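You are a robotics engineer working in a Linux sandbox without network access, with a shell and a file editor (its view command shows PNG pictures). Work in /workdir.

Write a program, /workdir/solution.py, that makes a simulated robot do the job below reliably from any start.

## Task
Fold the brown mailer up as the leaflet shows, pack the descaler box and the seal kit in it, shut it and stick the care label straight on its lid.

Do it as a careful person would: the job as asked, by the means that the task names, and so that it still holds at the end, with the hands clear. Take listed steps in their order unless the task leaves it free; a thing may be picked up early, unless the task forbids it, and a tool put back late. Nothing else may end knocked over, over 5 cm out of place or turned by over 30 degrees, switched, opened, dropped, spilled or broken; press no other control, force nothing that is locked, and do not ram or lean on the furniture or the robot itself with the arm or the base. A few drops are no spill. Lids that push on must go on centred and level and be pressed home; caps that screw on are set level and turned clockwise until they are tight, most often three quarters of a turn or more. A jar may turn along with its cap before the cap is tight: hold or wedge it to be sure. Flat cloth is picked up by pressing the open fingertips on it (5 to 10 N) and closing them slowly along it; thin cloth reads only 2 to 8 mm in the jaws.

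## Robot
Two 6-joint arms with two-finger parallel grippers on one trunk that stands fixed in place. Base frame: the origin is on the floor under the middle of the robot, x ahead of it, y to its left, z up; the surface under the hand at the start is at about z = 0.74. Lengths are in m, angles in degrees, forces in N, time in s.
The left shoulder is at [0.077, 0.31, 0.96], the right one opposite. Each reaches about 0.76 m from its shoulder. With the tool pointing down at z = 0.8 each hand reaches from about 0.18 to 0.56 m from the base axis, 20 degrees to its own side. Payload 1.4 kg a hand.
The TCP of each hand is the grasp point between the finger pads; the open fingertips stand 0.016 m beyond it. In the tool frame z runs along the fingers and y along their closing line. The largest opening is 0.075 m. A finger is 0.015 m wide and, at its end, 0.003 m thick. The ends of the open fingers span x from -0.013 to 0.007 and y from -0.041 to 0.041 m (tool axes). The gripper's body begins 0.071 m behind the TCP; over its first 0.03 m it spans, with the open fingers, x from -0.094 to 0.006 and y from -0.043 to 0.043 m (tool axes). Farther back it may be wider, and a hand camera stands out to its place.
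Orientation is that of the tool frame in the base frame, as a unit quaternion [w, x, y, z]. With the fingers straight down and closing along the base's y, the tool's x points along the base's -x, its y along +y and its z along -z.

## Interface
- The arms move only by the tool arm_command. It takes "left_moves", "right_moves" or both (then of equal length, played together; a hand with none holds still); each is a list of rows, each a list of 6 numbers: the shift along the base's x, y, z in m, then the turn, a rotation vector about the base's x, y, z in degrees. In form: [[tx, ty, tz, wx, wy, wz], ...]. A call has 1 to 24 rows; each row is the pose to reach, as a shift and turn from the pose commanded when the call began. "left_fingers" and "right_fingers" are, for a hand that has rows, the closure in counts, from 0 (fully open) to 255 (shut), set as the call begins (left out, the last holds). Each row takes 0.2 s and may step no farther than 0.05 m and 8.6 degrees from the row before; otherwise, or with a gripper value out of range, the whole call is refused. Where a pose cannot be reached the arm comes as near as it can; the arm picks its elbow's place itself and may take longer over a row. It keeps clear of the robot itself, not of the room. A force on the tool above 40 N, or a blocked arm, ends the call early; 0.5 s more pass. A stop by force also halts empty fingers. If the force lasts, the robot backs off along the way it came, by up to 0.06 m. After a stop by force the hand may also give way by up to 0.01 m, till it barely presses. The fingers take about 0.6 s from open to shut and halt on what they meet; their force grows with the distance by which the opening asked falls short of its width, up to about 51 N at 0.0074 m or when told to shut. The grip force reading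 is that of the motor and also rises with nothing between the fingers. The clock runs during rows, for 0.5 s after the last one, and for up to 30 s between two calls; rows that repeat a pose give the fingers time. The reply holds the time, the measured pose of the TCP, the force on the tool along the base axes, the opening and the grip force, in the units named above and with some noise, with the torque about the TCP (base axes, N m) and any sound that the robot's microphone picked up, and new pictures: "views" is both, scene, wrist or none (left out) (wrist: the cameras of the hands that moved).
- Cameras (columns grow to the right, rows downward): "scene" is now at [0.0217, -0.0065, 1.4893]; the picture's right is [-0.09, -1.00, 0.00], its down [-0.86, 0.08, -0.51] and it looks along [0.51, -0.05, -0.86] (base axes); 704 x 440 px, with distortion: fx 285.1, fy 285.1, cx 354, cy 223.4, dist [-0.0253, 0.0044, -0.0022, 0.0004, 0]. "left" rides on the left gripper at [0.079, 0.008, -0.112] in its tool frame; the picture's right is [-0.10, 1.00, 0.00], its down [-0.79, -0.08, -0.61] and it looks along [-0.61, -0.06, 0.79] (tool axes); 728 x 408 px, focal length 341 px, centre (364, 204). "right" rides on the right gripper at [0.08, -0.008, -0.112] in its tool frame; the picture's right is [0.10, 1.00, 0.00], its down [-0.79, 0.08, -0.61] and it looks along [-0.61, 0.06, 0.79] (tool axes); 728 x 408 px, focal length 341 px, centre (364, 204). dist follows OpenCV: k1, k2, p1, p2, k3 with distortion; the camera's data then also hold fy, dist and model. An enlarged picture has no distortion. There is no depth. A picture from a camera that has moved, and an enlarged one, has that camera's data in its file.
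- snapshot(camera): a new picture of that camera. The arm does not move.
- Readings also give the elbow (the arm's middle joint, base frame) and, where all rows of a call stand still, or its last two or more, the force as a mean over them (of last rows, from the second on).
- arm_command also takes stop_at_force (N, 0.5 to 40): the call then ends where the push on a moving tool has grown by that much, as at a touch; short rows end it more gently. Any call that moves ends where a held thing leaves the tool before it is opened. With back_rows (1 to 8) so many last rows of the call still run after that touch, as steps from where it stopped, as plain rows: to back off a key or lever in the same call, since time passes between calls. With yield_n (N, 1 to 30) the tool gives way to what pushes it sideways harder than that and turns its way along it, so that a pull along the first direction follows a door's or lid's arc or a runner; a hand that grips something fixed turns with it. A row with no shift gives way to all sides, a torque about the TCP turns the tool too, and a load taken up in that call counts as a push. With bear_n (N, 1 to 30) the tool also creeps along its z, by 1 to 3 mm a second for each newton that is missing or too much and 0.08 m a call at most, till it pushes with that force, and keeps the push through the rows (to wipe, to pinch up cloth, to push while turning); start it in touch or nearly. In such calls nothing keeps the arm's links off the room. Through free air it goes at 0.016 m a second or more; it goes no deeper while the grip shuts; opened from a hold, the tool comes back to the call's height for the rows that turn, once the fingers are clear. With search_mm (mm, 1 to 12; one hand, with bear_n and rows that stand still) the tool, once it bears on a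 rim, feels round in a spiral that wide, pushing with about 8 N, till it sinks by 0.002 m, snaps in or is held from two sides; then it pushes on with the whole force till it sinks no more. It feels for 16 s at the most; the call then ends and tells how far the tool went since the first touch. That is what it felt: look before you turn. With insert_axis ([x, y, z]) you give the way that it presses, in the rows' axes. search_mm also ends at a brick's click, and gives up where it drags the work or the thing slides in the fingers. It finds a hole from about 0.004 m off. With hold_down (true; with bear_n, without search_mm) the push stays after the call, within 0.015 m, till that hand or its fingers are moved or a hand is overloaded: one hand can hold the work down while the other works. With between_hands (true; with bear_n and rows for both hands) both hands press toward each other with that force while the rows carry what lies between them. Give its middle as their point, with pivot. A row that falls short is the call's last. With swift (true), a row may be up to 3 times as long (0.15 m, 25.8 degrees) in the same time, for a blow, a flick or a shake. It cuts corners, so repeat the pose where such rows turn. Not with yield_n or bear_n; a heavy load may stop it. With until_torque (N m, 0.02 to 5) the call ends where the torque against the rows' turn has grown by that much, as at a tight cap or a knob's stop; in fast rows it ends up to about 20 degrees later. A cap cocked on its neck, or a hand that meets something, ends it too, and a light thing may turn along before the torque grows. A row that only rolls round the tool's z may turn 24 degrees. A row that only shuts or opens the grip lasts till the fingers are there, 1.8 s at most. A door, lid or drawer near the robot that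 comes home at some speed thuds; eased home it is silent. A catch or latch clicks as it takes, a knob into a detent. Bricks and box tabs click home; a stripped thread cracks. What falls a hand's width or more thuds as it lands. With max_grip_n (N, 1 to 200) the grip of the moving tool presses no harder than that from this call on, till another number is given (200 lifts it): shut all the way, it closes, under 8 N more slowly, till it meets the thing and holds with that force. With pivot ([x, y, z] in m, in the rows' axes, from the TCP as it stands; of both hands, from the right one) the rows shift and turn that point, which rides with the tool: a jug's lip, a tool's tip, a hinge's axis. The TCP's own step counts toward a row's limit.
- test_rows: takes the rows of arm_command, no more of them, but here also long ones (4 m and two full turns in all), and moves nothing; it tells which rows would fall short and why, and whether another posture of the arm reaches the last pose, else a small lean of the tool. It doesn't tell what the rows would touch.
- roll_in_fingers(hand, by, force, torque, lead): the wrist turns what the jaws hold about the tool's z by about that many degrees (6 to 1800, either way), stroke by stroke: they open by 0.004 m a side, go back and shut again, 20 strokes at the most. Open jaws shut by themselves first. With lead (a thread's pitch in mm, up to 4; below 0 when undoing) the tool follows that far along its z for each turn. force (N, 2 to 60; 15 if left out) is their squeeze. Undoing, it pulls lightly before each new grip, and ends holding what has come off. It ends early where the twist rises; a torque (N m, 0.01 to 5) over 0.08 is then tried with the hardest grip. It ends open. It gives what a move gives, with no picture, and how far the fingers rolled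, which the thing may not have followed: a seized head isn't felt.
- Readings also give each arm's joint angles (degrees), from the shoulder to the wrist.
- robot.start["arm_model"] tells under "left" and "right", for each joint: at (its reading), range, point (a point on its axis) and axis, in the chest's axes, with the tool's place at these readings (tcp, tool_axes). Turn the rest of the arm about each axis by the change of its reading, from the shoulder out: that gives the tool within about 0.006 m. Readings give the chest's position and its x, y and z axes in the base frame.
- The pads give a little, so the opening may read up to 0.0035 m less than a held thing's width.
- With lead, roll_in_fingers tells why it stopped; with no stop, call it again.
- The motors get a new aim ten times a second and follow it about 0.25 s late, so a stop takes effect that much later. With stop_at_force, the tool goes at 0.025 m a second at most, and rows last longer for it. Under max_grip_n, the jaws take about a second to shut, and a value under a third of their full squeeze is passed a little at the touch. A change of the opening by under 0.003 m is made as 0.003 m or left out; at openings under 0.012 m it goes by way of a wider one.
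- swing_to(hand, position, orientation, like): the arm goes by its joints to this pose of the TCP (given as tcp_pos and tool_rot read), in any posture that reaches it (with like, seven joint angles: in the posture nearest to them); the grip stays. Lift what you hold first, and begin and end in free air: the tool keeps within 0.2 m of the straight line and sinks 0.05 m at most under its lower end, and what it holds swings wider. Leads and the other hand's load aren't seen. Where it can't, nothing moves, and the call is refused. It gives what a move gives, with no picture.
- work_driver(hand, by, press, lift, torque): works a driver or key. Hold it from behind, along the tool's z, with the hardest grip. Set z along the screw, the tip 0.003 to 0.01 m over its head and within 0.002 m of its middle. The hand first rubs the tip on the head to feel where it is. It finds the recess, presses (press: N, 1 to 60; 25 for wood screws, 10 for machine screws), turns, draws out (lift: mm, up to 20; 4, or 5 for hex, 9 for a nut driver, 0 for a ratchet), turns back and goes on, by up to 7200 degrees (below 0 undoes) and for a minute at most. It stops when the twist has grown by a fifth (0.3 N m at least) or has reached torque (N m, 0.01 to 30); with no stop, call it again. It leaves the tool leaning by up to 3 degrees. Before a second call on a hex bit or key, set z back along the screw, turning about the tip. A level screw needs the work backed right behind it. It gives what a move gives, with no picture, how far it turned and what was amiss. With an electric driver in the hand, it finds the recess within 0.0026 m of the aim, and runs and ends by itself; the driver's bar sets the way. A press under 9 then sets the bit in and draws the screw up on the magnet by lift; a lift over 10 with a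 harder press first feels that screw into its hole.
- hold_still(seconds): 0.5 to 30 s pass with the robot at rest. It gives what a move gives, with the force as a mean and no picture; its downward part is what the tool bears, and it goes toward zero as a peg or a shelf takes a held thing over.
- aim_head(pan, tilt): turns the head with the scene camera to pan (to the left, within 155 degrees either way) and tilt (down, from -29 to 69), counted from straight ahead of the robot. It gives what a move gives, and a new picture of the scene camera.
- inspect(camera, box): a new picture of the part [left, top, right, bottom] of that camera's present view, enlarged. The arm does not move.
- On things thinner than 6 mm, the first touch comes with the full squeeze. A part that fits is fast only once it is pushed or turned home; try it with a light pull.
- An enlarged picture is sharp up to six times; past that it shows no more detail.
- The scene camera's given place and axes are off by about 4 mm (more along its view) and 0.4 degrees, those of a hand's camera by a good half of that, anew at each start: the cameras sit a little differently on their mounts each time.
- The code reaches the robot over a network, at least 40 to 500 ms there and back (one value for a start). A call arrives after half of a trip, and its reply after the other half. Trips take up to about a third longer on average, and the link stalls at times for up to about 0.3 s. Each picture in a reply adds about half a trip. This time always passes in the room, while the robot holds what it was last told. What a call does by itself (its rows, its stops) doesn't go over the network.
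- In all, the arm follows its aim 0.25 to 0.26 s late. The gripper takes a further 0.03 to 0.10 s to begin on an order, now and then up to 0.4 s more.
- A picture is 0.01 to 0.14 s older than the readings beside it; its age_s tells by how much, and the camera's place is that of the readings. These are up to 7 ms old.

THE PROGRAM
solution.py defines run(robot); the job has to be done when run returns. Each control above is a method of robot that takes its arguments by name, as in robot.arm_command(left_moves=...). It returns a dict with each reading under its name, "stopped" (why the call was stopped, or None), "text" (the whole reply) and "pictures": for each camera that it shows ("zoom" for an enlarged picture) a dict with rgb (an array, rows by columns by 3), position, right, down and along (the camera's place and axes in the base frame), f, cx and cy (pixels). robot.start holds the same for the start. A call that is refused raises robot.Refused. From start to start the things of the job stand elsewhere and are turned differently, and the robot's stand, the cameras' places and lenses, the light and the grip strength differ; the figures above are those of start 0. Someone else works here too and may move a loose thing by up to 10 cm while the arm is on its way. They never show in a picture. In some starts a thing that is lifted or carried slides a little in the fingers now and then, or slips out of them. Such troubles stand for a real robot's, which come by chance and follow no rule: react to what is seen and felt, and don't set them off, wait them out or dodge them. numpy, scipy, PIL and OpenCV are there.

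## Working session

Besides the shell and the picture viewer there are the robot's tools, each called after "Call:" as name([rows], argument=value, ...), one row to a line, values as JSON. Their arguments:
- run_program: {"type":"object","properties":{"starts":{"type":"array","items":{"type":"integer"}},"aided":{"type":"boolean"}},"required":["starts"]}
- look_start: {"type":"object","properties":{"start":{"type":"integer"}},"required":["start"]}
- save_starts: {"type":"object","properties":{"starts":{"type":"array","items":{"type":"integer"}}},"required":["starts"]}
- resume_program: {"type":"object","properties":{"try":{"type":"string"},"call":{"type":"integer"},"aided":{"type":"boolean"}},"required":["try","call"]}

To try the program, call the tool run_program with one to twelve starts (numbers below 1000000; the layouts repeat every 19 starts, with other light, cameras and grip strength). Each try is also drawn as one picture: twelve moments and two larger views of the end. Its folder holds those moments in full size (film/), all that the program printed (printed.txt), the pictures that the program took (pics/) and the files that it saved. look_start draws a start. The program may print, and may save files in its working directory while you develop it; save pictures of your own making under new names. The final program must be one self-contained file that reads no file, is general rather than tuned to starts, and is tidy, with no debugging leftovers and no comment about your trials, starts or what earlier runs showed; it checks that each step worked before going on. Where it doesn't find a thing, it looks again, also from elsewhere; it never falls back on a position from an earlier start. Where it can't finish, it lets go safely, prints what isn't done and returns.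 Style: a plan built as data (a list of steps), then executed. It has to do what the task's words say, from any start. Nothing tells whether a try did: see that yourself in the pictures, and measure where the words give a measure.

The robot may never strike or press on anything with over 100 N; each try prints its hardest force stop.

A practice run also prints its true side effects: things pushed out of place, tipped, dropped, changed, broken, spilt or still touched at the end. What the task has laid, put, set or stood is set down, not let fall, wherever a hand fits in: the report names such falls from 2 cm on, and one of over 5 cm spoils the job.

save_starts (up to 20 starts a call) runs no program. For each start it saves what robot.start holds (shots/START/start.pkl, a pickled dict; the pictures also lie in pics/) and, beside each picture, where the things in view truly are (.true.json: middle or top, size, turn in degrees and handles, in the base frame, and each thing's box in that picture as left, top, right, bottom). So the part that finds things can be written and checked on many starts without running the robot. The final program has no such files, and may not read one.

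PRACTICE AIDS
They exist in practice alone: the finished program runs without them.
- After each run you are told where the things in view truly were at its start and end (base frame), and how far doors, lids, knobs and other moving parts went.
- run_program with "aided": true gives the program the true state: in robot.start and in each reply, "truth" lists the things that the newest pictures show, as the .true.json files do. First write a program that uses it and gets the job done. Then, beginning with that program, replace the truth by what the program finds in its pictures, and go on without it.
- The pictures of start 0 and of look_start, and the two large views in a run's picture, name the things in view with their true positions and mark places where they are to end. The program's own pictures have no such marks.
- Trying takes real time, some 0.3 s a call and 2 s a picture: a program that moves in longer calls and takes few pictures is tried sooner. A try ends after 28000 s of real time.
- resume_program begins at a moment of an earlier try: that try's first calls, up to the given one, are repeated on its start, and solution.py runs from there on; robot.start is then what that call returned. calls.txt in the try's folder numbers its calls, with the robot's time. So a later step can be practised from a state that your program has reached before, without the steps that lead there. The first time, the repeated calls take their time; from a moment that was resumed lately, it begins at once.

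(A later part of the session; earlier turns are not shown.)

```bash
cd /workdir; cat src/a_geometry.py src/b_arm.py src/c_motion.py
```

```text
"""Folds a card mailer with two arms, packs it, shuts it and sticks a label on its lid.

Lengths are in mm, with z counted from the table top, and angles in degrees.
The mailer's frame has u along its length to the right and v toward its lid.
"""
import re
from collections import namedtuple
from itertools import islice

import cv2
import numpy as np
from scipy.ndimage import distance_transform_edt, map_coordinates
from scipy.optimize import least_squares
from scipy.spatial.transform import Rotation

RIGHT, LEFT = 1, -1
HAND = {RIGHT: "right", LEFT: "left"}


class Trouble(Exception):
    """Something keeps a step from going on."""


# ---------------------------------------------------------------- geometry

def vec(*values):
    return np.array(values, float)


X, Y, Z = np.eye(3)
TABLE_TOP = vec(0, 0, 740)


def sin(degrees):
    return np.sin(np.radians(degrees))


def cos(degrees):
    return np.cos(np.radians(degrees))


def wrap(degrees, period=360):
    return (degrees + period / 2) % period - period / 2


def heading(direction):
    return np.degrees(np.arctan2(direction[..., 1], direction[..., 0]))


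def turn(axis, degrees):
    """Rotation matrix about a unit axis, or a stack of them for an array of angles."""
    cross = np.array([[0, -axis[2], axis[1]], [axis[2], 0, -axis[0]], [-axis[1], axis[0], 0]])
    angle = np.radians(degrees)[..., None, None]
    return np.eye(3) + np.sin(angle) * cross + (1 - np.cos(angle)) * (cross @ cross)


def from_rotvec(degrees):
    return Rotation.from_rotvec(np.radians(degrees)).as_matrix()


def to_rotvec(matrix):
    return np.degrees(Rotation.from_matrix(matrix).as_rotvec())


def apply(matrices, vectors):
    return (matrices @ vectors[..., None])[..., 0]


def grid(*axes):
    return np.stack(np.meshgrid(*axes, indexing="ij"), -1).reshape(-1, len(axes)).astype(float)


def edge_blends(faces, spacing):
    """Weights that turn the corners of polygons into evenly spaced points on their edges, and the edges' directions."""
    ends = np.cumsum([len(face) for face in faces])
    corners, following = np.concatenate(faces), np.arange(ends[-1]) + 1
    following[ends - 1] = np.r_[0, ends[:-1]]
    edges = corners[following] - corners
    lengths = np.linalg.norm(edges, axis=1)
    counts = np.int32(lengths / spacing) * (lengths > 2 * spacing)
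    edge = np.repeat(np.arange(len(corners)), counts)
    share = np.concatenate([(np.arange(count) + .5) / max(count, 1) for count in counts])[:, None]
    unit = np.eye(len(corners))
    return unit[edge] * (1 - share) + unit[following[edge]] * share, edges[edge] / lengths[edge, None]


def rectangle(length, width, z=0):
    return vec((-1, -1, 1), (1, -1, 1), (1, 1, 1), (-1, 1, 1)) * (length / 2, width / 2, z)


class Frame:
    """A place and a heading on the table."""

    def __init__(self, x, y, yaw):
        self.pose = vec(x, y, wrap(yaw))
        self.origin, self.yaw, self.axes = vec(x, y, 0), wrap(yaw), turn(Z, yaw)

    def out(self, points):
        return self.origin + np.asarray(points) @ self.axes.T

    def into(self, points):
        return (np.asarray(points) - self.origin) @ self.axes

    def shifted(self, u, v, yaw=0):
        return Frame(*self.out((u, v, 0))[:2], self.yaw + yaw)

    def gap_to(self, other):
        """How far apart two frames are, with a degree counted as 2 mm."""
        return max(np.linalg.norm(self.origin - other.origin), 2 * abs(wrap(self.yaw - other.yaw)))


AHEAD = Frame(0, 0, -90)


class View(namedtuple("View", "rgb place axes focal centre distortion")):
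    """A picture with the camera that took it."""

    @classmethod
    def of(cls, picture):
        axes = np.array([picture["right"], picture["down"], picture["along"]], float).T
        return cls(picture["rgb"], np.array(picture["position"]) * 1000 - TABLE_TOP, axes,
                   vec(picture["f"], picture.get("fy", picture["f"])), vec(picture["cx"], picture["cy"]),
                   picture.get("dist"))

    def moved(self, change):
        return self._replace(place=self.place + change[:3], axes=from_rotvec(change[3:]) @ self.axes)

    def shrunk(self, times):
        rgb = cv2.resize(self.rgb, None, fx=1 / times, fy=1 / times, interpolation=cv2.INTER_AREA)
        return self._replace(rgb=rgb, focal=self.focal / times, centre=self.centre / times)

    def onto(self, pixels, z):
        """Where the rays of these pixels come to a height, leaving distortion aside."""
        rays = np.column_stack([(pixels - self.centre) / self.focal, np.ones(len(pixels))]) @ self.axes.T
        return self.place + rays * ((z - self.place[2]) / np.minimum(rays[:, 2:], -.01))

    def project(self, points):
        seen = (points - self.place) @ self.axes
        x, y = np.moveaxis(seen[..., :2] / np.maximum(seen[..., 2:], 1), -1, 0)
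        if self.distortion is not None:
            k1, k2, p1, p2, k3 = self.distortion
            r2 = x * x + y * y
            gain = 1 + r2 * (k1 + r2 * (k2 + r2 * k3))
            x, y = (x * gain + 2 * p1 * x * y + p2 * (r2 + 2 * x * x),
                    y * gain + p1 * (r2 + 2 * y * y) + 2 * p2 * x * y)
        return self.centre + self.focal * np.stack([x, y], -1)

    def sample(self, image, pixels):
        """The image's values at these pixels; nan outside the picture."""
        return map_coordinates(image, [pixels[..., 1] - .5, pixels[..., 0] - .5], order=1, cval=np.nan)


# ---------------------------------------------------------------- the mailer's blank

Panel = namedtuple("Panel", "parent hinge axis corners")
EAR = [(78.4, 47.8), (115.5, 47.8), (119.8, 52), (119.8, 86.8), (95, 101.4), (78.4, 102.4)]
WING = [(72.8, 106), (80, 106.9), (89, 110), (97.5, 115.5), (106, 123), (114, 132.5), (122.5, 144),
        (122.5, 171.5), (72.8, 189)]
TUCK = [(68.7, 194), (68.7, 225), (67, 233.5), (62.3, 240.6), (55, 245.3), (46.7, 247)]
NOTCH = [(0, -93.6), (5.2, -95), (9, -98.7), (10.3, -103.8), (78.4, -103.8)]
HALF_CARD = .75


def flat(corners, side=RIGHT):
    return np.array([(side * u, v, 0) for u, v in corners], float)


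def symmetric(right_half):
    left_half = [corner for corner in right_half[::-1] if corner[0]]
    return np.vstack([flat(right_half), flat(left_half, LEFT)])


def part(name, side):
    return f"{HAND[side]} {name}"


def make_panels():
    panels = {
        "floor": Panel(None, None, None, symmetric([(80.6, -46), (80.6, 46)])),
        "front wall": Panel("floor", -46 * Y, -X, symmetric(NOTCH + [(78.4, -46)])),
        "back wall": Panel("floor", 46 * Y, X, symmetric([(78.4, 46), (78.4, 103.8)])),
        "lid": Panel("back wall", 103.8 * Y, X, symmetric([(72.8, 103.8), (72.8, 194)])),
        "tuck flap": Panel("lid", 194 * Y, X, symmetric(TUCK))}
    for side in HAND:
        for name, parent, u, corners in (
                ("front ear", "front wall", 78.4, [(u, -v) for u, v in EAR]),
                ("back ear", "back wall", 78.4, EAR),
                ("lid wing", "lid", 72.8, WING),
                ("outer wall", "floor", 80.6, [(80.6, -46.8), (138.7, -46.8), (138.7, 46.8), (80.6, 46.8)]),
                ("wall top", part("outer wall", side), 138.7,
                 [(138.7, -43.7), (143.7, -43.5), (143.7, 43.5), (138.7, 43.7)]),
                ("inner wall", part("wall top", side), 143.7,
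                 [(143.7, -43.5), (199.6, -41), (199.6, 41), (143.7, 43.5)])):
            panels[part(name, side)] = Panel(parent, side * u * X, -side * Y, flat(corners, side))
    return panels


PANELS = make_panels()
BLANK = HALF_CARD * Z + symmetric(
    NOTCH + [(u, -v) for u, v in EAR[:0:-1]]
    + [(115.5, -46.8), (138.7, -46.8), (138.7, -43.7), (199.6, -41), (199.6, 41), (138.7, 43.7), (138.7, 46.8),
       (115.5, 46.8)] + EAR[1:] + WING[1:] + [(72.8, 194)] + TUCK)
BLANK_MIDDLE = vec(0, 45, 0)


def placements(angles):
    """Rotation and shift of each panel when the creases stand at these angles."""
    placed = {"floor": (np.eye(3), HALF_CARD * Z)}
    for name, panel in PANELS.items():
        if panel.parent:
            rotation, shift = placed[panel.parent]
            folded = rotation @ turn(panel.axis, angles.get(name, 0))
            placed[name] = folded, shift + (rotation - folded) @ panel.hinge
    return placed


# ---------------------------------------------------------------- the arms

SHOULDER_OFFSET, UPPER_ARM, FOREARM, WRIST = 20, 264, vec(245, 0, 60), 74
ELBOW_STRAIGHT = -np.degrees(np.arctan2(FOREARM[0], FOREARM[2]))
TOOL_AT_ZERO = np.column_stack([-Z, Y, X])
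WRIST_TO_TCP = vec(43.9, 0, 166.4)
FINGERTIP = vec(.5, 0, 16)
LINK_MASSES = vec(1.47, .98, .47, .4, .6)
JOINT_STIFFNESS = vec(80, 80, 80, 20, 10, 10) * 1000
JOINT_FRICTION = vec(.14, .4, .24, .33, .22, .18)
# An arm's errors: joint offsets, the shoulder's shift and turn, the camera's, and four joints' sag.
USUAL_ERRORS = np.r_[np.zeros(18), .05, .08, .35, .3]
ERROR_SPREAD = vec(.7, .7, .7, 2, 2, 2.5, 8, 8, 5, .6, .6, .6, 2, 2, 2, .22, .22, .22, .06, .08, .35, .3)
Sighting = namedtuple("Sighting", "joints mount_place mount_axes place axes weight")


class Arm:
    """Kinematics of one arm, as its motors read it and as its hand camera shows it to be."""

    def __init__(self, side, start):
        model = start["arm_model"][HAND[side]]
        chest = np.array(start["chest position"]) * 1000 - TABLE_TOP
        self.base = chest + np.array(model["point"][0]) * (1000, 1000, 0)
        ranges = np.delete(np.array(model["range"]), 2, 0) - vec(0, 0, 90, 0, 90, 0)[:, None]
        self.low, self.high = np.sort(ranges * vec(side, 1, 1, 1, side, side)[:, None]).T
        self.low[2] = max(self.low[2], ELBOW_STRAIGHT + 5)
        self.errors = USUAL_ERRORS
        self.sightings = []

    def chain(self, joints):
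        """Points on the six joint axes with the TCP after them, the axes, and the tool's orientation."""
        yaw, shoulder, elbow, pitch, swing, roll = np.moveaxis(joints, -1, 0)
        plane = turn(Z, yaw)
        wrist = plane @ turn(Y, shoulder + elbow + pitch)
        tool = wrist @ turn(Z, -swing) @ turn(X, roll) @ TOOL_AT_ZERO
        links = [np.broadcast_to(self.base, tool.shape[:-1]), plane @ X * SHOULDER_OFFSET,
                 plane @ turn(Y, shoulder) @ Z * UPPER_ARM, plane @ turn(Y, shoulder + elbow) @ FOREARM,
                 wrist @ X * WRIST, np.zeros(tool.shape[:-1]), tool @ WRIST_TO_TCP]
        axes = [plane @ Z, plane @ Y, plane @ Y, plane @ Y, -wrist @ Z, tool @ Z]
        return np.cumsum(links, 0), np.array(axes), tool

    def forward(self, joints):
        points, _, tool = self.chain(joints)
        return points[-1], tool

    def inverse(self, tcp, tool):
        """Joint angles for poses of the TCP; nan where they are out of reach."""
        wrist = tcp - tool @ WRIST_TO_TCP - self.base
        yaw = heading(wrist)
        rest = turn(Z, -yaw) @ tool @ TOOL_AT_ZERO.T
        swing = np.arcsin(np.clip(-rest[..., 1, 0], -1, 1))
        slope = np.arctan2(-rest[..., 2, 0], rest[..., 0, 0])
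        roll = np.arctan2(-rest[..., 1, 2], rest[..., 1, 1])
        out = np.hypot(wrist[..., 0], wrist[..., 1]) - SHOULDER_OFFSET - WRIST * np.cos(slope)
        up = wrist[..., 2] + WRIST * np.sin(slope)
        forearm = np.linalg.norm(FOREARM)
        cosine = (out ** 2 + up ** 2 - UPPER_ARM ** 2 - forearm ** 2) / (2 * UPPER_ARM * forearm)
        bend = np.arccos(np.where(np.abs(cosine) < 1, cosine, np.nan))
        shoulder = np.arctan2(out, up) - np.arctan2(forearm * np.sin(bend), UPPER_ARM + forearm * cosine)
        elbow = bend + np.radians(ELBOW_STRAIGHT)
        return np.stack([yaw, *np.degrees([shoulder, elbow, wrap(slope - shoulder - elbow, 2 * np.pi), swing, roll])], -1)

    def margin(self, joints):
        """Degrees left to the nearest joint limit."""
        return np.nan_to_num(np.minimum(joints - self.low, self.high - joints).min(-1), nan=-90)

    def torques(self, joints, force, point):
        """Joint torques that push with this force at this point of the tool."""
        points, axes, tool = self.chain(joints)
        lever = points[-1] + apply(tool, point) - points[:6]
        return np.moveaxis((np.cross(lever, force) * axes).sum(-1), 0, -1)

    def slack(self, joints, errors):
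        """How far each joint truly stands from its reading."""
        points, axes, tool = self.chain(joints)
        middles = [*(points[1:4] + points[2:5]) / 2, points[5], points[5] + tool @ Z * 85]
        slack = errors[:6] + 0 * joints
        for joint in (1, 2, 3, 4):
            moment = sum(np.cross(middle - points[joint], -.00981 * mass * Z)
                         for middle, mass in zip(middles[joint - 1:], LINK_MASSES[joint - 1:]))
            slack[..., joint] += errors[17 + joint] * (moment * axes[joint]).sum(-1)
        return slack

    def true_pose(self, joints, errors=None):
        errors = self.errors if errors is None else errors
        tcp, tool = self.forward(joints + self.slack(joints, errors))
        askew = from_rotvec(errors[9:12])
        return self.base + errors[6:9] + (tcp - self.base) @ askew.T, askew @ tool

    def joints_for(self, tcp, tool):
        """The joint readings at which the TCP truly is at these poses."""
        askew = from_rotvec(self.errors[9:12])
        joints = self.inverse(self.base + (tcp - self.base - self.errors[6:9]) @ askew, askew.T @ tool)
        return joints - self.slack(joints - self.errors[:6], self.errors)

    def camera_pose(self, joints, mount_place, mount_axes, errors):
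        tcp, tool = self.true_pose(joints, errors)
        return tcp + apply(tool, mount_place + errors[12:15]), tool @ from_rotvec(errors[15:18]) @ mount_axes

    def mount(self, view, joints):
        tcp, tool = self.forward(joints)
        return (view.place - tcp) @ tool, tool.T @ view.axes

    def true_view(self, view, joints):
        place, axes = self.camera_pose(joints, *self.mount(view, joints), self.errors)
        return view._replace(place=place, axes=axes)

    def sight(self, view, joints, faces):
        """Measures the camera's true pose by its picture of the flat blank, and learns from it."""
        believed = self.true_view(view, joints)
        fit = fit_rim(lit_warmth(view), .06, lambda change: (believed.moved(change), faces), np.zeros(6),
                      vec(20, 20, 20, 4, 4, 4), (40, 25, 12, 6, 4, 3) if len(self.sightings) < 3 else (15, 8, 4, 3))
        if fit.matches < 130:
            return False
        measured = believed.moved(fit.values)
        # The arm also stands a little off in ways that no model catches, about its TCP.
        about_tcp = np.eye(6)
        about_tcp[:3, 3:] = -np.cross(np.eye(3), np.radians(self.true_pose(joints)[0] - measured.place)).T
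        doubt = np.linalg.inv(fit.information) + about_tcp * vec(.5, .5, .4, .12, .12, .12) ** 2 @ about_tcp.T
        self.sightings.append(Sighting(joints, *self.mount(view, joints), measured.place, measured.axes,
                                       np.linalg.inv(np.linalg.cholesky(doubt))))
        self.learn()
        return True

    def learn(self):
        """Fits the arm's errors to the camera poses that were measured."""
        seen = Sighting(*map(np.array, zip(*self.sightings)))

        def misfit(errors):
            place, axes = self.camera_pose(seen.joints, seen.mount_place, seen.mount_axes, errors)
            off = np.hstack([place - seen.place, to_rotvec(axes @ seen.axes.transpose(0, 2, 1))])
            return np.r_[(errors - USUAL_ERRORS) / ERROR_SPREAD, apply(seen.weight, off).ravel()]

        self.errors = least_squares(misfit, self.errors, loss="soft_l1", f_scale=2, max_nfev=15).x


# ---------------------------------------------------------------- motion

# A waypoint puts a point of the fingertips (touch, from their middle) at a place and pushes with a force.
# Waypoints are written for the right hand, and mirrored for the left. A plain number is a straight rise.
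Way = namedtuple("Way", "at tool force touch", defaults=((0, 0, 0), (0, 0)))
Move = namedtuple("Move", "ways jaws step wait grip", defaults=(None, 25, 0, None))
Rows = namedtuple("Rows", "tcp tool force point")
POINTING_DOWN = np.diag([-1., 1, -1])
OPEN = 75


def aim(yaw=0, tilt=0, lean=0):
    """The tool pointing down, its camera yawed from the front to its own side, its top tilted outward
    and leant toward the lid."""
    return turn(Y, tilt) @ turn(X, -lean) @ turn(Z, 90 + yaw) @ POINTING_DOWN


def move(side, ways, jaws=None, **options):
    return Move({side: ways}, jaws, **options)


def for_hand(way, side):
    """A waypoint's place, tool, force and point of the tool, for one of the hands."""
    mirror = vec(side, 1, 1)
    return (mirror * way.at, mirror[:, None] * way.tool * (1, side, 1), mirror * way.force,
            FINGERTIP + (way.touch[0], side * way.touch[1], 0))


def interpolate(state, ways, side, step, swivel=6):
    """Rows that lead from a state (TCP, tool, force) through the waypoints."""
    tcp, tool, force = state
    rows = []
    for way in ways:
        if isinstance(way, Way):
            at, to_tool, to_force, point = for_hand(way, side)
        else:
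            point = FINGERTIP
            at, to_tool, to_force = (tcp + tool @ point) * (1, 1, 0) + way * Z, tool, np.zeros(3)
        start, swing = tcp + tool @ point, to_rotvec(to_tool @ tool.T)
        spans = (np.linalg.norm(at - start) / step, np.linalg.norm(swing) / swivel, np.linalg.norm(to_force - force) / 2.5)
        count = max(1, int(np.ceil(max(spans) - 1e-6)))
        share = np.arange(1, count + 1)[:, None] / count
        tools = from_rotvec(share * swing) @ tool
        rows.append((start + share * (at - start) - tools @ point, tools, force + share * (to_force - force),
                     np.tile(point, (count, 1))))
        tcp, tool, force = (values[-1] for values in rows[-1][:3])
    return Rows(*map(np.concatenate, zip(*rows)))


def in_steps(start, poses):
    """The poses, with others put between wherever a step is longer than the robot takes."""
    steps = []
    for tcp, tool in poses:
        shift, swing = tcp - start[0], to_rotvec(tool @ start[1].T)
        count = int(max(np.linalg.norm(shift) / 49, np.linalg.norm(swing) / 8.5)) + 1
        steps += [(start[0] + shift * k / count, from_rotvec(swing * k / count) @ start[1]) for k in range(1, count + 1)]
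        start = tcp, tool
    return steps


class Rig:
    """Drives both arms to true poses, allowing for their errors, friction and softness."""

    def __init__(self, robot):
        self.robot, self.reply = robot, robot.start
        self.arms = {side: Arm(side, robot.start) for side in HAND}
        self.commanded = {side: self.reading(side) for side in HAND}
        self.joints = {side: self.read_joints(side) for side in HAND}
        self.drift = {side: np.zeros(6) for side in HAND}
        self.force = {side: np.zeros(3) for side in HAND}
        self.misses = {side: [np.zeros(6)] * 3 for side in HAND}
        self.clicks = 0

    def call(self, name, **arguments):
        try:
            reply = getattr(self.robot, name)(**arguments)
        except self.robot.Refused as refusal:
            raise Trouble(f"{name} was refused: {refusal}")
        if "left_tcp_pos" in reply:
            self.reply = reply
        self.clicks += len(re.findall(r"heard:.*click", reply.get("text", "")))
        return reply

    def reading(self, side):
        w, x, y, z = self.reply[f"{HAND[side]}_tool_rot"]
        return np.array(self.reply[f"{HAND[side]}_tcp_pos"]) * 1000 - TABLE_TOP, Rotation.from_quat([x, y, z, w]).as_matrix()

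    def read_joints(self, side):
        return self.arms[side].inverse(*self.reading(side))

    def opening(self, side):
        return self.reply[f"{HAND[side]}_grip_width"] * 1000

    def state(self, side, frame):
        """Where the hand was last sent, in a frame."""
        tcp, tool = self.arms[side].true_pose(self.joints[side])
        return frame.into(tcp), frame.axes.T @ tool, self.force[side] @ frame.axes

    def hand_view(self, side):
        picture = self.call("snapshot", camera=HAND[side])["pictures"][HAND[side]]
        return View.of(picture)

    def play(self, moves, frame):
        for each in moves:
            tracks = {}
            for side, ways in each.ways.items():
                rows = interpolate(self.state(side, frame), ways, side, each.step)
                joints = self.arms[side].joints_for(frame.out(rows.tcp), frame.axes @ rows.tool)
                if self.arms[side].margin(joints).min() < 0:
                    raise Trouble(f"the {HAND[side]} hand cannot reach that far")
                tracks[side] = joints, rows.force @ frame.axes.T, rows.point
            options = {} if each.grip is None else {"max_grip_n": each.grip}
            if each.jaws is not None:
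                options.update({f"{HAND[side]}_fingers": round(255 * (1 - each.jaws / OPEN)) for side in tracks})
            self.send({side: self.commands(side, *track) for side, track in tracks.items()}, each.wait, options)
            for side in tracks:
                self.note_miss(side)

    def go_and_play(self, moves, frame):
        for side, ways in moves[0].ways.items():
            self.travel(side, ways[0], frame)
        self.play(moves, frame)

    def commands(self, side, joints, forces, points):
        """Poses to command so that the soft joints come to these angles and push with these forces."""
        arm, leads = self.arms[side], []
        for row in joints:
            self.drift[side] = np.clip(self.drift[side] + (row - self.joints[side]) / .15, -1, 1)
            self.joints[side] = row
            leads.append(self.drift[side] * JOINT_FRICTION)
        self.force[side] = forces[-1]
        pushes = np.degrees(arm.torques(joints, forces, points) / JOINT_STIFFNESS)
        aims = joints + leads + pushes - self.usual_miss(side)
        return list(zip(*arm.forward(np.clip(aims, arm.low + .3, arm.high - .3))))

    def usual_miss(self, side):
        return np.mean(self.misses[side][-40:], 0)

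    def note_miss(self, side):
        """Learns by how much the joints come to rest beside their aim in free air."""
        tcp, tool, force = self.state(side, AHEAD)
        miss = self.read_joints(side) - self.joints[side]
        if (tcp + tool @ FINGERTIP)[2] > 70 and not force.any() and np.abs(miss).max() < 2.5:
            self.misses[side].append(self.usual_miss(side) + np.clip(miss, -.7, .7))

    def send(self, tracks, wait=0, options=None):
        tracks = {side: in_steps(self.commanded[side], poses) for side, poses in tracks.items()}
        count = max(map(len, tracks.values())) + wait
        tracks = {side: poses + poses[-1:] * (count - len(poses)) for side, poses in tracks.items()}
        done = 0
        while done < count:
            arguments, before = dict(options or {}), dict(self.commanded)
            for side, poses in tracks.items():
                tcp0, tool0 = self.commanded[side]
                arguments[f"{HAND[side]}_moves"] = [[*map(float, (tcp - tcp0) / 1000), *map(float, to_rotvec(tool @ tool0.T))]
                                                    for tcp, tool in poses[done:done + 24]]
            reply = self.call("arm_command", **arguments)
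            self.commanded.update({side: poses[done:done + 24][-1] for side, poses in tracks.items()})
            stopped = reply["stopped"] or ""
            if "held thing" in stopped:
                # Such a stop leaves both hands commanded to where they stand, so both are sent on afresh.
                done += int(re.search(r"row (\d+)", stopped)[1])
                self.commanded = {side: self.reading(side) for side in HAND}
                self.send({side: [tracks[side][done - 1] if side in tracks else before[side]] for side in HAND})
            elif stopped or re.search(r"short|out of reach|would meet", reply["text"]):
                self.start_from_readings()
                raise Trouble(stopped or "a hand fell short of its path")
            else:
                done += 24

    def start_from_readings(self):
        for side in HAND:
            self.commanded[side], self.joints[side] = self.reading(side), self.read_joints(side)
            self.drift[side], self.force[side] = np.zeros(6), np.zeros(3)

    def travel(self, side, way, frame):
        """Goes by the joints to a far pose, no lower than the lower end."""
        arm = self.arms[side]
        rows = interpolate(self.state(side, frame), [way], side, 1000, 360)
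        start, end = self.joints[side], arm.joints_for(frame.out(rows.tcp[-1]), frame.axes @ rows.tool[-1])
        if arm.margin(end) < 0:
            raise Trouble(f"the {HAND[side]} hand cannot reach that far")
        joints = np.linspace(start, end, int(np.abs(end - start).max() / 4) + 3)
        tcp, tool = arm.forward(joints)
        for lift in (1, .75, .5, .25, 0):
            raised = arm.inverse(tcp + lift * np.outer(np.maximum(tcp[[0, -1], 2].min() - tcp[:, 2], 0), Z), tool)
            if arm.margin(raised).min() >= 0:
                joints = raised
                break
        self.send({side: self.commands(side, joints[1:], np.zeros((len(joints) - 1, 3)), FINGERTIP)})
        self.note_miss(side)
```

```bash
cd /workdir; cat src/d_vision.py src/f_room.py
```

```text
# ---------------------------------------------------------------- seeing

Hues = namedtuple("Hues", "warm pink light")
Block = namedtuple("Block", "length width height")
Found = namedtuple("Found", "frame bottom share")
NOT_FOUND = Found(None, 0, 0)
GOODS, BOARD = Block(78, 48, 18), Block(170, 110, 8)
CREASE_RANGES = {"wall": (0, 115), "lid": (-20, 95), "flap": (-5, 115), "ear": (-40, 130), "wing": (-30, 130)}
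LABEL, FEEDER, LABEL_TO_FEEDER = Block(80, 46, 0), Block(120, 118, 75), 60


def hues(view, table=(0, 0, 0)):
    """Log colour ratios against the table's: card is warm, white and red are pink, green is the opposite."""
    red, green, blue = np.moveaxis(np.log(cv2.GaussianBlur(view.rgb.astype(np.float32), (0, 0), .7) + 8), -1, 0)
    return Hues((red - blue) / 2 - table[0], (red + blue) / 2 - green - table[1], green - table[2])


def table_hue(view):
    """The commonest colour in front of the robot."""
    pixels = view.project(grid(np.arange(330, 620, 8), np.arange(-450, 450, 8), [0]))
    samples = np.column_stack([view.sample(image, pixels) for image in hues(view)])
    samples = samples[samples[:, 2] > np.nanpercentile(samples[:, 2], 80) - .5]
    votes = (np.linalg.norm(samples[::20, None, :2] - samples[:, :2], axis=2) < .025).sum(1)
    return np.median(samples[np.linalg.norm(samples[:, :2] - samples[::20][votes.argmax(), :2], axis=1) < .03], 0)


def ramp(values, middle, width):
    return np.clip((values - middle) / width, -1, 1)


def card_evidence(seen):
    """1 on card, -1 on the table, 0 on whatever may hide either."""
    lit = (seen.light > -1) | ((seen.warm > .15) & (seen.pink < .05))
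    return ramp(seen.warm, .075, .04) * (lit & (np.abs(seen.pink) < .04 + np.abs(seen.warm) / 4))


def lit_warmth(view):
    seen = hues(view)
    return np.where(seen.light > 4.2, seen.warm, np.nan)


def block_faces(frame, block, bottom):
    low, high = (frame.out(rectangle(block.length, block.width, z)) for z in (bottom, bottom + block.height))
    return [high] + [vec(low[k - 1], low[k], high[k], high[k - 1]) for k in range(4 if block.height else 0)]


def mailer_faces(frame, angles):
    return [frame.out(PANELS[name].corners @ rotation.T + shift) for name, (rotation, shift) in placements(angles).items()]


def cover(view, faces):
    """The pixels that these faces fill."""
    mask = np.zeros(view.rgb.shape[:2], np.uint8)
    pixels = np.int32(8 * np.clip(view.project(np.concatenate(faces)) - .5, -9999, 9999))
    for corners in np.split(pixels, np.cumsum([len(face) for face in faces[:-1]])):
        cv2.fillPoly(mask, [corners], 1, shift=3)
    return mask


def overlap(view, evidence, faces):
    mask = cover(view, faces)
    return cv2.mean(evidence, mask)[0] * cv2.countNonZero(mask)


def climb(score, start, steps, scales=(4, 2, 1)):
    """Pattern search for the highest score."""
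    best, top, changes = start, score(start), np.diag(steps)[np.flatnonzero(steps)]
    for scale in scales:
        last = None
        while top != last:
            last = top
            for change in scale * np.vstack([changes, -changes]):
                while (value := score(best + change)) > top:
                    best, top = best + change, value
    return best, top


def rim_samples(view, faces):
    """Points on the outer rim of the faces as blends of their corners, with outward normals in the picture."""
    corners, mask = np.concatenate(faces), cover(view, faces).astype(np.float32)
    blends, directions = edge_blends(faces, 3)
    points = blends @ corners
    pixels = view.project(points)
    normals = (view.project(points + directions) - pixels) @ vec((0, -1), (1, 0))
    normals /= np.linalg.norm(normals, axis=1, keepdims=True) + 1e-9
    outward = view.sample(mask, pixels - 2.5 * normals) - view.sample(mask, pixels + 2.5 * normals)
    keep = np.abs(outward) > .7
    return blends[keep], normals[keep] * np.sign(outward[keep, None])


Fit = namedtuple("Fit", "values matches share information")


def fit_rim(image, contrast, model, guess, spread, reaches):
    """Fits a model's rim to the places where the image drops, seeking within ever fewer pixels of it.

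    The model turns values into a view and faces.
    """
    values, nothing = guess, Fit(guess, 0, 0, None)
    for reach in reaches:
        view, faces = model(values)
        blends, normals = rim_samples(view, faces)
        pixels = view.project(blends @ np.concatenate(faces))
        offsets = np.arange(-reach - 2, reach + 2.1, .5)
        profiles = view.sample(image, pixels[:, None] + normals[:, None] * offsets[:, None])
        drops = np.nan_to_num(profiles[:, :-8] - profiles[:, 8:])
        peaks, found = drops.argmax(1)[:, None], drops.max(1) > contrast
        if found.sum() < 20:
            return nothing
        weights = np.maximum(drops - .6 * drops.max(1, keepdims=True), 1e-9) * (np.abs(np.arange(drops.shape[1]) - peaks) < 8)
        targets = pixels + normals * (weights @ offsets[4:-4] / weights.sum(1))[:, None]

        def misfit(trial):
            view, faces = model(trial)
            gaps = ((view.project(blends @ np.concatenate(faces)) - targets) * normals).sum(1)
            return np.r_[gaps[found], (trial - guess) / spread]

        result = least_squares(misfit, values, loss="cauchy", f_scale=max(.5, reach / 6), max_nfev=20)
        values = result.x
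    matches = int((np.abs(result.fun[:-len(guess)]) < 1.2).sum())
    return Fit(values, matches, matches / len(found), result.jac.T @ result.jac)


def blobs(view, mask, z, area):
    """Frames along the long sides of the patches in a mask that have about this area at this height."""
    contours, _ = cv2.findContours(cv2.morphologyEx(np.uint8(mask), cv2.MORPH_CLOSE, np.ones((3, 3))),
                                   cv2.RETR_LIST, cv2.CHAIN_APPROX_SIMPLE)
    frames = []
    for contour in contours:
        centre, sides, yaw = cv2.minAreaRect(np.float32(view.onto(contour[:, 0] + .5, z)[:, :2]))
        if .4 < sides[0] * sides[1] / area < 2.5:
            frames.append(Frame(*centre, yaw + 90 * (sides[0] < sides[1])))
    return frames


def bare_table(seen):
    return np.uint8((np.abs(seen.warm) < .075) & (np.abs(seen.pink + .02) < .06) & (seen.light > -1))


def outline(mask, least_area):
    """The filled convex outline round the wide patches of a mask."""
    _, regions, sizes, _ = cv2.connectedComponentsWithStats(cv2.morphologyEx(mask, cv2.MORPH_OPEN, np.ones((5, 5))))
    wide = cv2.findNonZero(np.uint8((regions > 0) & (sizes[regions, cv2.CC_STAT_AREA] > least_area)))
    if wide is None:
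        raise Trouble("the table is not to be seen")
    return cv2.fillConvexPoly(0 * mask, cv2.convexHull(wide), 1)


def densest(view, evidence, width, z):
    """Yields the places on the table, well apart, where the evidence is strongest over so many pixels."""
    places = grid(np.arange(250, 700, 10), np.arange(-600, 450, 10), [z])
    density = np.nan_to_num(view.sample(cv2.blur(evidence, (width, width)), view.project(places)), nan=-1)
    while True:
        place = places[density.argmax()]
        density[np.linalg.norm(places - place, axis=1) < 110] = -1
        yield place


def find_blank(view, table):
    """The flat blank, wherever it lies and however it is turned."""
    small, warmth, blank = view.shrunk(2), lit_warmth(view), BLANK - BLANK_MIDDLE
    seen = hues(small, table)
    evidence = np.where(outline(bare_table(seen), 300), card_evidence(seen), np.float32(-.3))
    middle = next(densest(small, evidence, 35, 0))
    found = sorted((climb(lambda pose: overlap(small, evidence, [Frame(*pose).out(blank)]), vec(*middle[:2], yaw), (4, 4, 2))
                    for yaw in range(0, 360, 20)), key=lambda each: -each[1])
    fits = [fit_rim(warmth, .06, lambda pose: (view, [Frame(*pose).out(blank)]), pose, vec(20, 20, 10), (8, 4, 2))
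            for pose, _ in found[:8]]
    best = max(fits, key=lambda fit: fit.matches)
    return Found(Frame(*best.values).shifted(*-BLANK_MIDDLE[:2]), 0, best.share)


def fit_block(view, image, contrast, pose, block, bottom, height_doubt):
    fit = fit_rim(image, contrast, lambda values: (view, block_faces(Frame(*values[:3]), block, values[3])),
                  vec(*pose, bottom), vec(20, 20, 20, height_doubt), (12, 6, 3))
    return Found(Frame(*fit.values[:3]), fit.values[3], fit.share)


def find_goods(view, table, pinkness, near, reach, height_doubt=.1, hidden=0):
    """The red (pinkness 1) or green (-1) one of the goods, lying flat within reach of a point and at about its height."""
    bottom = near[2]
    colour = np.where(hidden, np.nan, pinkness * hues(view, table).pink)
    evidence = np.nan_to_num(ramp(colour, .12, .05) + .3)
    found = [climb(lambda pose: overlap(view, evidence, block_faces(Frame(*pose), GOODS, bottom)), seed.pose, (1, 1, 2))
             for seed in blobs(view, evidence > .3, bottom + GOODS.height, GOODS.length * GOODS.width)
             if np.linalg.norm(seed.origin - near) < reach]
    return max((fit_block(view, colour, .07, pose, GOODS, bottom, height_doubt) for pose, _ in found),
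               key=lambda each: each.share, default=NOT_FOUND)


def feeder_of(label):
    return label.shifted(0, LABEL_TO_FEEDER)


def whiteness(view):
    """Log brightness in blue against the brightest patch, with the label's print wiped out."""
    blue = cv2.morphologyEx(cv2.GaussianBlur(view.rgb[..., 2].astype(np.float32), (0, 0), .7), cv2.MORPH_CLOSE, np.ones((7, 7)))
    return np.log((blue + 8) / (np.percentile(blue, 99.7) + 8))


def refind_label(view, frame, height, height_doubt):
    """The label, lying level near where it is expected."""
    white = whiteness(view)
    evidence = ramp(white, -.17, .08)
    pose, _ = climb(lambda pose: overlap(view, evidence, block_faces(Frame(*pose), LABEL, height)), frame.pose, (1, 1, 1))
    return fit_block(view, white, .12, pose, LABEL, height, height_doubt)


def find_label(view, table):
    """The white label on its dark feeder, with v toward the feeder."""
    seen = hues(view, table)
    white = np.where(seen.light < -.45, ramp(seen.light, -.45, .2), np.maximum(ramp(seen.pink, .02, .02), -.3))
    dark = -ramp(seen.light, -.55, .2)

    def score(pose):
        label = block_faces(Frame(*pose), LABEL, FEEDER.height)
        return overlap(view, white - dark, label) + overlap(view, dark, label + block_faces(feeder_of(Frame(*pose)), FEEDER, 0))

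    found = []
    for feeder in islice(densest(view, dark * outline(bare_table(seen), 1200), 50, FEEDER.height), 4):
        climbs = [climb(score, Frame(*feeder[:2], yaw).shifted(0, -LABEL_TO_FEEDER).pose, (1, 1, 1), (8, 3, 1))
                  for yaw in range(0, 360, 45)]
        found += [refind_label(view, Frame(*pose), FEEDER.height, .1) for pose, _ in sorted(climbs, key=lambda each: -each[1])[:3]]
    return max(found, key=lambda each: each.share)


def sharpness(view):
    """High on the edges and corrugated rims of the card, a little below zero on its faces."""
    slope = np.tanh(np.hypot(*np.gradient(hues(view).light)) / .08)
    return 2 * cv2.GaussianBlur(slope, (0, 0), 1.3) - cv2.GaussianBlur(slope, (0, 0), 5) - .25


def visible_edges(view, faces):
    lines = np.zeros(view.rgb.shape[:2], np.uint8)
    for face in sorted(faces, key=lambda face: -np.linalg.norm(face.mean(0) - view.place)):
        corners = [np.int32(8 * np.clip(view.project(face) - .5, -9999, 9999))]
        cv2.polylines(cv2.fillPoly(lines, corners, 0, shift=3), corners, True, 1, 2, shift=3)
    return lines


def card_on_table(view, table, on_table):
    """Card evidence for the pixels that have the table top behind them."""
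    rows, columns = view.rgb.shape[:2]
    pixels = grid(np.arange(rows), np.arange(columns))[:, ::-1] + .5
    return card_evidence(hues(view, table)) * on_table(view.onto(pixels, 0)).reshape(rows, columns)


def find_mailer(view, table, on_table, frame, angles, worked, locked):
    """The mailer near where it was, with the creases just worked on as expected or anywhere else.

    Returns its frame, its angles and how well card fills its outline.
    """
    small, edges = view.shrunk(2), sharpness(view)
    evidence = card_on_table(small, table, on_table)
    loose = worked + [name for name in angles if name not in worked and name not in locked]
    ranges = [CREASE_RANGES[name.split()[-1]] for name in worked]
    usual = vec(*frame.pose, *(angles[name] for name in loose))

    def angles_of(values):
        return {**angles, **dict(zip(loose, values[3:]))}

    def faces(values):
        return mailer_faces(Frame(*values[:3]), angles_of(values))

    def score(values):
        if any(not low <= angle <= high for angle, (low, high) in zip(values[3:], ranges)):
            return -np.inf
        shape = faces(values)
        return overlap(small, evidence, shape) + (edges[visible_edges(view, shape) > 0].sum() - np.abs(values - usual)[3:].sum()) / 2

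    values = usual
    for _ in range(2):
        values, _ = climb(score, values, [.7, .7, .5] + [0] * len(loose), (16, 6, 2, 1))
        for index, (low, high) in enumerate(ranges, 3):
            trials = np.tile(values, ((high - low) // 3 + 1, 1))
            trials[:, index] = np.linspace(low, high, len(trials))
            values = max([values, *trials], key=score)
    values, _ = climb(score, values, [.5, .5, .3] + [1.5] * len(loose), (2, 1))
    values = fit_rim(lit_warmth(view), .06, lambda values: (view, faces(values)), values, vec(3, 3, 2, *[1.5] * len(loose)), (5, 3, 2)).values
    inside = evidence[cover(small, faces(values)) > 0]
    return Frame(*values[:3]), angles_of(values), ((inside > .5).sum() - 8 * (inside < -.5).sum()) / max(len(inside), 1)


def find_moved_mailer(view, table, on_table, frame, angles):
    """Roughly where the mailer lies after it was pushed a hand's width or so."""
    evidence, edges = card_on_table(view, table, on_table), sharpness(view)
    shape = mailer_faces(Frame(0, 0, 0), angles)

    def score(pose):
        faces = [Frame(*pose).out(face) for face in shape]
        return overlap(view, evidence, faces) + 2 * edges[visible_edges(view, faces) > 0].sum()

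    seeds = sorted(frame.pose + grid(np.arange(-100, 101, 25), np.arange(-100, 101, 25), [-30, 0, 30]), key=score)
    return Frame(*max((climb(score, seed, (2, 2, 2)) for seed in seeds[-6:]), key=lambda found: found[1])[0])
# ---------------------------------------------------------------- room to work

MAP_X, MAP_Y, CELL = np.arange(100, 900, 4), np.arange(-700, 700, 4), 4
TRUNK_FRONT, TRUNK_TOP = 172, 105
GRIPPER = FINGERTIP + vec(*[(x, way * half, -back) for way in (1, -1) for x, half, back in (
    (0, 3, 0), (-20, 6, 16), (-45, 14, 46), (-75, 21, 64), (7, 23, 71), (-94, 43, 80), (-45, 43, 87), (7, 43, 87),
    (-94, 43, 117), (7, 43, 117), (58, 25, 107), (100, 25, 107), (100, 25, 150))])
BLANK_RIM = np.vstack([edge_blends([BLANK], 9)[0] @ BLANK, BLANK])
Poses = namedtuple("Poses", "tcp tool point")


def signed_distance(mask):
    """Distance to a region of the map, below zero inside it."""
    return CELL * (distance_transform_edt(~mask) - distance_transform_edt(mask))


def strain(margins):
    """Grows steeply as margins, in mm, run out."""
    margins = np.asarray(margins)
    return np.where(margins > 0, np.exp(-np.abs(margins) / 8), 1 - margins / 4).sum()


def poses_of(moves, side):
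    """The waypoints of one hand in these moves."""
    ways = [way for each in moves for way in each.ways.get(side, []) if isinstance(way, Way)]
    at, tool, _, point = map(np.array, zip(*(for_hand(way, side) for way in ways)))
    return Poses(at - apply(tool, point), tool, point)


class Room:
    """Where the table ends and where things stand on it."""

    def __init__(self, view, table, mailer, goods, label):
        seen, cells = hues(view, table), grid(MAP_X, MAP_Y, [0])

        def on_map(mask):
            return np.uint8(view.sample(np.float32(mask), view.project(cells)) > .5).reshape(len(MAP_X), len(MAP_Y))

        def near(frame, half_length, half_width):
            return (np.abs(frame.into(cells)[:, :2]) < (half_length, half_width)).all(1).reshape(bare.shape)

        bare = on_map(bare_table(seen))
        top = np.maximum.accumulate(outline(bare, 500)) > 0
        self.to_edge = signed_distance(~top)
        things = (self.to_edge > 8) & (bare == 0) & (cv2.dilate(on_map(cover(view, mailer)), np.ones((3, 3))) == 0)
        things = cv2.morphologyEx(np.uint8(things), cv2.MORPH_OPEN, np.ones((3, 3))) > 0
        if label:
            things |= near(label, LABEL.length / 2, LABEL.width / 2)
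        low = np.any([near(frame, 70, 60) for frame in goods] + [np.zeros_like(things)], 0)
        self.to_things, self.to_tall_things = signed_distance(things), signed_distance(things & ~low)

    @staticmethod
    def read(distances, points):
        cells = (points[..., :2] - (MAP_X[0], MAP_Y[0])) / CELL
        return map_coordinates(distances, np.moveaxis(cells, -1, 0), order=1, mode="nearest")

    def on_table(self, points):
        return self.read(self.to_edge, points) > 3

    def hand_margins(self, arm, poses, frame):
        """What these poses leave to the joints' limits, the trunk, low things and tall things."""
        tcp, tool = frame.out(poses.tcp), frame.axes @ poses.tool
        joints = arm.joints_for(tcp, tool)
        # The robot keeps clear of its trunk by where it reads the hand to be.
        body, read_body = (at[:, None] + GRIPPER @ axes.transpose(0, 2, 1) for at, axes in ((tcp, tool), arm.forward(joints)))
        read_body = np.where(np.isnan(read_body), body, read_body)
        body[:, :2] += apply(tool, poses.point - FINGERTIP)[:, None]
        height = body[..., 2]
        return vec(3 * arm.margin(joints).min(),
                   np.maximum(read_body[..., 0] - TRUNK_FRONT, read_body[..., 2] - TRUNK_TOP).min(),
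                   np.maximum(self.read(self.to_things, body) - 6, height - 30).min(),
                   np.maximum(self.read(self.to_tall_things, body) - 8, height - 80).min())

    def front_overhang(self, frame):
        """How far the front wall's edge stands out over the table's, where it is lifted."""
        return -self.read(self.to_edge, frame.out([FRONT_FLAP.pad(0, 0).at]))[0]

    def blank_margins(self, frame):
        overhang = self.front_overhang(frame)
        return vec(self.read(self.to_things, frame.out(BLANK_RIM)).min() - 6,
                   self.read(self.to_edge, frame.out(vec((-205, -25, 0), (205, -25, 0), (-80, -46, 0), (80, -46, 0)))).min(),
                   max(-overhang - 6, overhang - 8))

    def hand_strain(self, arms, moves, frame, reaching_for_a_thing=False):
        sides = {side for each in moves for side in each.ways}
        return sum(strain(self.hand_margins(arms[side], poses_of(moves, side), frame)[:2 if reaching_for_a_thing else 4])
                   for side in sides)

    def work_strain(self, arms, poses, frame):
        return strain(np.concatenate([self.blank_margins(frame)] + [self.hand_margins(arms[side], poses[side], frame) for side in HAND]))

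    def work_place(self, arms, poses, now):
        """Where the blank should lie for the hands to fold it."""
        def score(pose):
            return -self.work_strain(arms, poses, Frame(*pose)) - now.gap_to(Frame(*pose)) / 1000

        seeds = sorted(grid([375, 405], np.arange(-120, 81, 40), [-100, -90, -80]), key=score)[-3:]
        return Frame(*max((climb(score, seed, (2, 3, 1)) for seed in seeds), key=lambda found: found[1])[0])

    def slide_path(self, start, goal):
        """Poses close together along which the blank slides past the things on the table."""
        first, last = (frame.shifted(*BLANK_MIDDLE[:2]).pose for frame in (start, goal))
        shares, knots = np.linspace(0, 1, 25), np.linspace(0, 1, 5)

        def along(vias, end):
            return np.column_stack([np.interp(shares, knots, column) for column in np.vstack([first, vias.reshape(3, 3), end]).T])

        def score(vias, end):
            poses = along(vias, end)
            rims = poses[:, None] * (1, 1, 0) + (BLANK_RIM - BLANK_MIDDLE) @ turn(Z, poses[:, 2]).transpose(0, 2, 1)
            strains = [strain([things, edge - 70]) for things, edge in
                       zip(self.read(self.to_things, rims).min(1), self.read(self.to_edge, poses))]
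            steps = np.linalg.norm(np.diff(poses, axis=0) * (1, 1, 2), axis=1)
            return -steps @ (1 + np.convolve(strains, (1, 1), "valid")) - steps @ steps / 20

        turning = wrap(last[2] - first[2])
        ends = [vec(*last[:2], first[2] + each) for each in (turning, turning - 360 * np.sign(turning)) if abs(each) < 260]
        vias, _, end = max(((*climb(lambda vias: score(vias, end), np.linspace(first, end, 5)[1:4].ravel(), (3, 3, 2) * 3), end)
                            for end in ends), key=lambda found: found[1])
        return [Frame(*pose).shifted(*-BLANK_MIDDLE[:2]) for pose in along(vias, end)]

    def best_stroke(self, arms, path):
        """The way of dragging the blank along a path that leaves the hands the most room."""
        def stroke_strain(spots, leans):
            tracks = np.array([frame.out(spots) for frame in path])
            margins = [(tracks[:, 1, 1] - tracks[:, 0, 1]).min() - 150, self.read(self.to_edge, tracks).min() - 10]
            moves = dragging(path, spots, leans)
            hands = [self.hand_margins(arms[side], poses_of(moves, side), AHEAD) for side in HAND]
            return strain(np.concatenate([margins, *hands])) - sum(leans) / 500 - np.ptp(tracks[len(path) // 2, :, 1]) / 1000

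        pairs = ((110, 0), (-110, 0)), ((0, -70), (0, 160)), ((110, -10), (-50, 140)), ((-110, -10), (50, 140))
        choices = [(vec((*pair[way], 2.5), (*pair[1 - way], 2.5)), leans) for pair in pairs for way in (0, 1)
                   for leans in ((0, 0), (0, -22), (-22, 0), (-22, -22))]
        return dragging(path, *min(choices, key=lambda choice: stroke_strain(*choice)))

    def label_grip_and_place(self, arms, label, now):
        """The grip on the label and the place of the shut mailer that leave the hands the most room."""
        def peel_strain(grip):
            return self.hand_strain(arms, grip.approach(FEEDER.height * Z) + grip.peel(FEEDER.height * Z), label, True)

        def best_place(grip):
            moves = grip.lay(LABEL_ON_LID) + press_label(LEFT, LABEL_ON_LID)
            poses = {side: poses_of(moves, side) for side in HAND}

            def score(pose):
                goal = Frame(*pose)
                rim = goal.out(grid(np.linspace(-81, 81, 7), [-47, 47], [0]))
                margins = [self.hand_margins(arms[side], poses[side], goal) for side in HAND]
                margins.append([self.read(self.to_things, rim).min() - 10, self.read(self.to_edge, rim).min() - 10])
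                return -strain(np.concatenate(margins)) - self.hand_strain(arms, carrying(now, goal), now) - now.gap_to(goal) / 500

            pose, top = climb(score, now.pose + (25, 0, 20), (4, 4, 2))
            return top - peel_strain(grip), grip, Frame(*pose)

        grips = sorted((LabelGrip(swing, slope) for swing in (-15, 0, 15, 30) for slope in (34, 40)), key=peel_strain)
        return max(map(best_place, grips[:4]), key=lambda found: found[0])[1:]


def board_under(goods):
    first, second = (frame.origin for frame in goods)
    return Frame(*(first + second)[:2] / 2, heading(second - first))


def way_off_blank(board, blank):
    """The edge of the board to push on, and how far, to have it clear of the blank."""
    def distance(quarter):
        turned = board.shifted(0, 0, 90 * quarter)
        half = (vec(BOARD.width, BOARD.length) if quarter % 2 else vec(BOARD.length, BOARD.width)) / 2
        rim = turned.into(blank.out(BLANK_RIM))[:, :2]
        in_the_way = rim[(np.abs(rim[:, 1]) < half[1] + 3) & (rim[:, 0] < half[0] + 7)]
        return turned.shifted(half[0], 0), half[0] + 7 - in_the_way[:, 0].min(initial=half[0] + 7)

    return min(map(distance, range(4)), key=lambda each: each[1])


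def dragging(path, spots, leans):
    """Both hands press on spots of the blank and drag it along a path; in the frame AHEAD."""
    stages = {}
    for side, spot, lean in zip(HAND, spots, leans):
        tool = aim(0, 10, lean)
        track = np.array([AHEAD.into(frame.out(spot)) for frame in path]) * (side, 1, 1)
        track += (track - track[0]) * (.05 + 3 / max(np.linalg.norm(track[-1] - track[0]), 6))
        steps = np.gradient(track, axis=0)
        pulls = 2.5 * steps / max(np.linalg.norm(steps, axis=1).mean(), 10 / len(track)) - 3 * Z
        stages[side] = ([Way(track[0] + 90 * Z, tool)], [Way(track[0] + 6 * Z, tool)], [Way(track[0], tool), Way(track[0], tool, -3 * Z)],
                        [Way(at, tool, pull) for at, pull in zip(track, pulls)] + [Way(track[-1], tool, -Z), 30],
                        [Way(track[-1] + (60, 0, 110), aim(0, 20, lean))])
    return [Move({side: stages[side][k] for side in HAND}, 0, step) for k, step in enumerate((25, 25, 3, 8, 25))]
```

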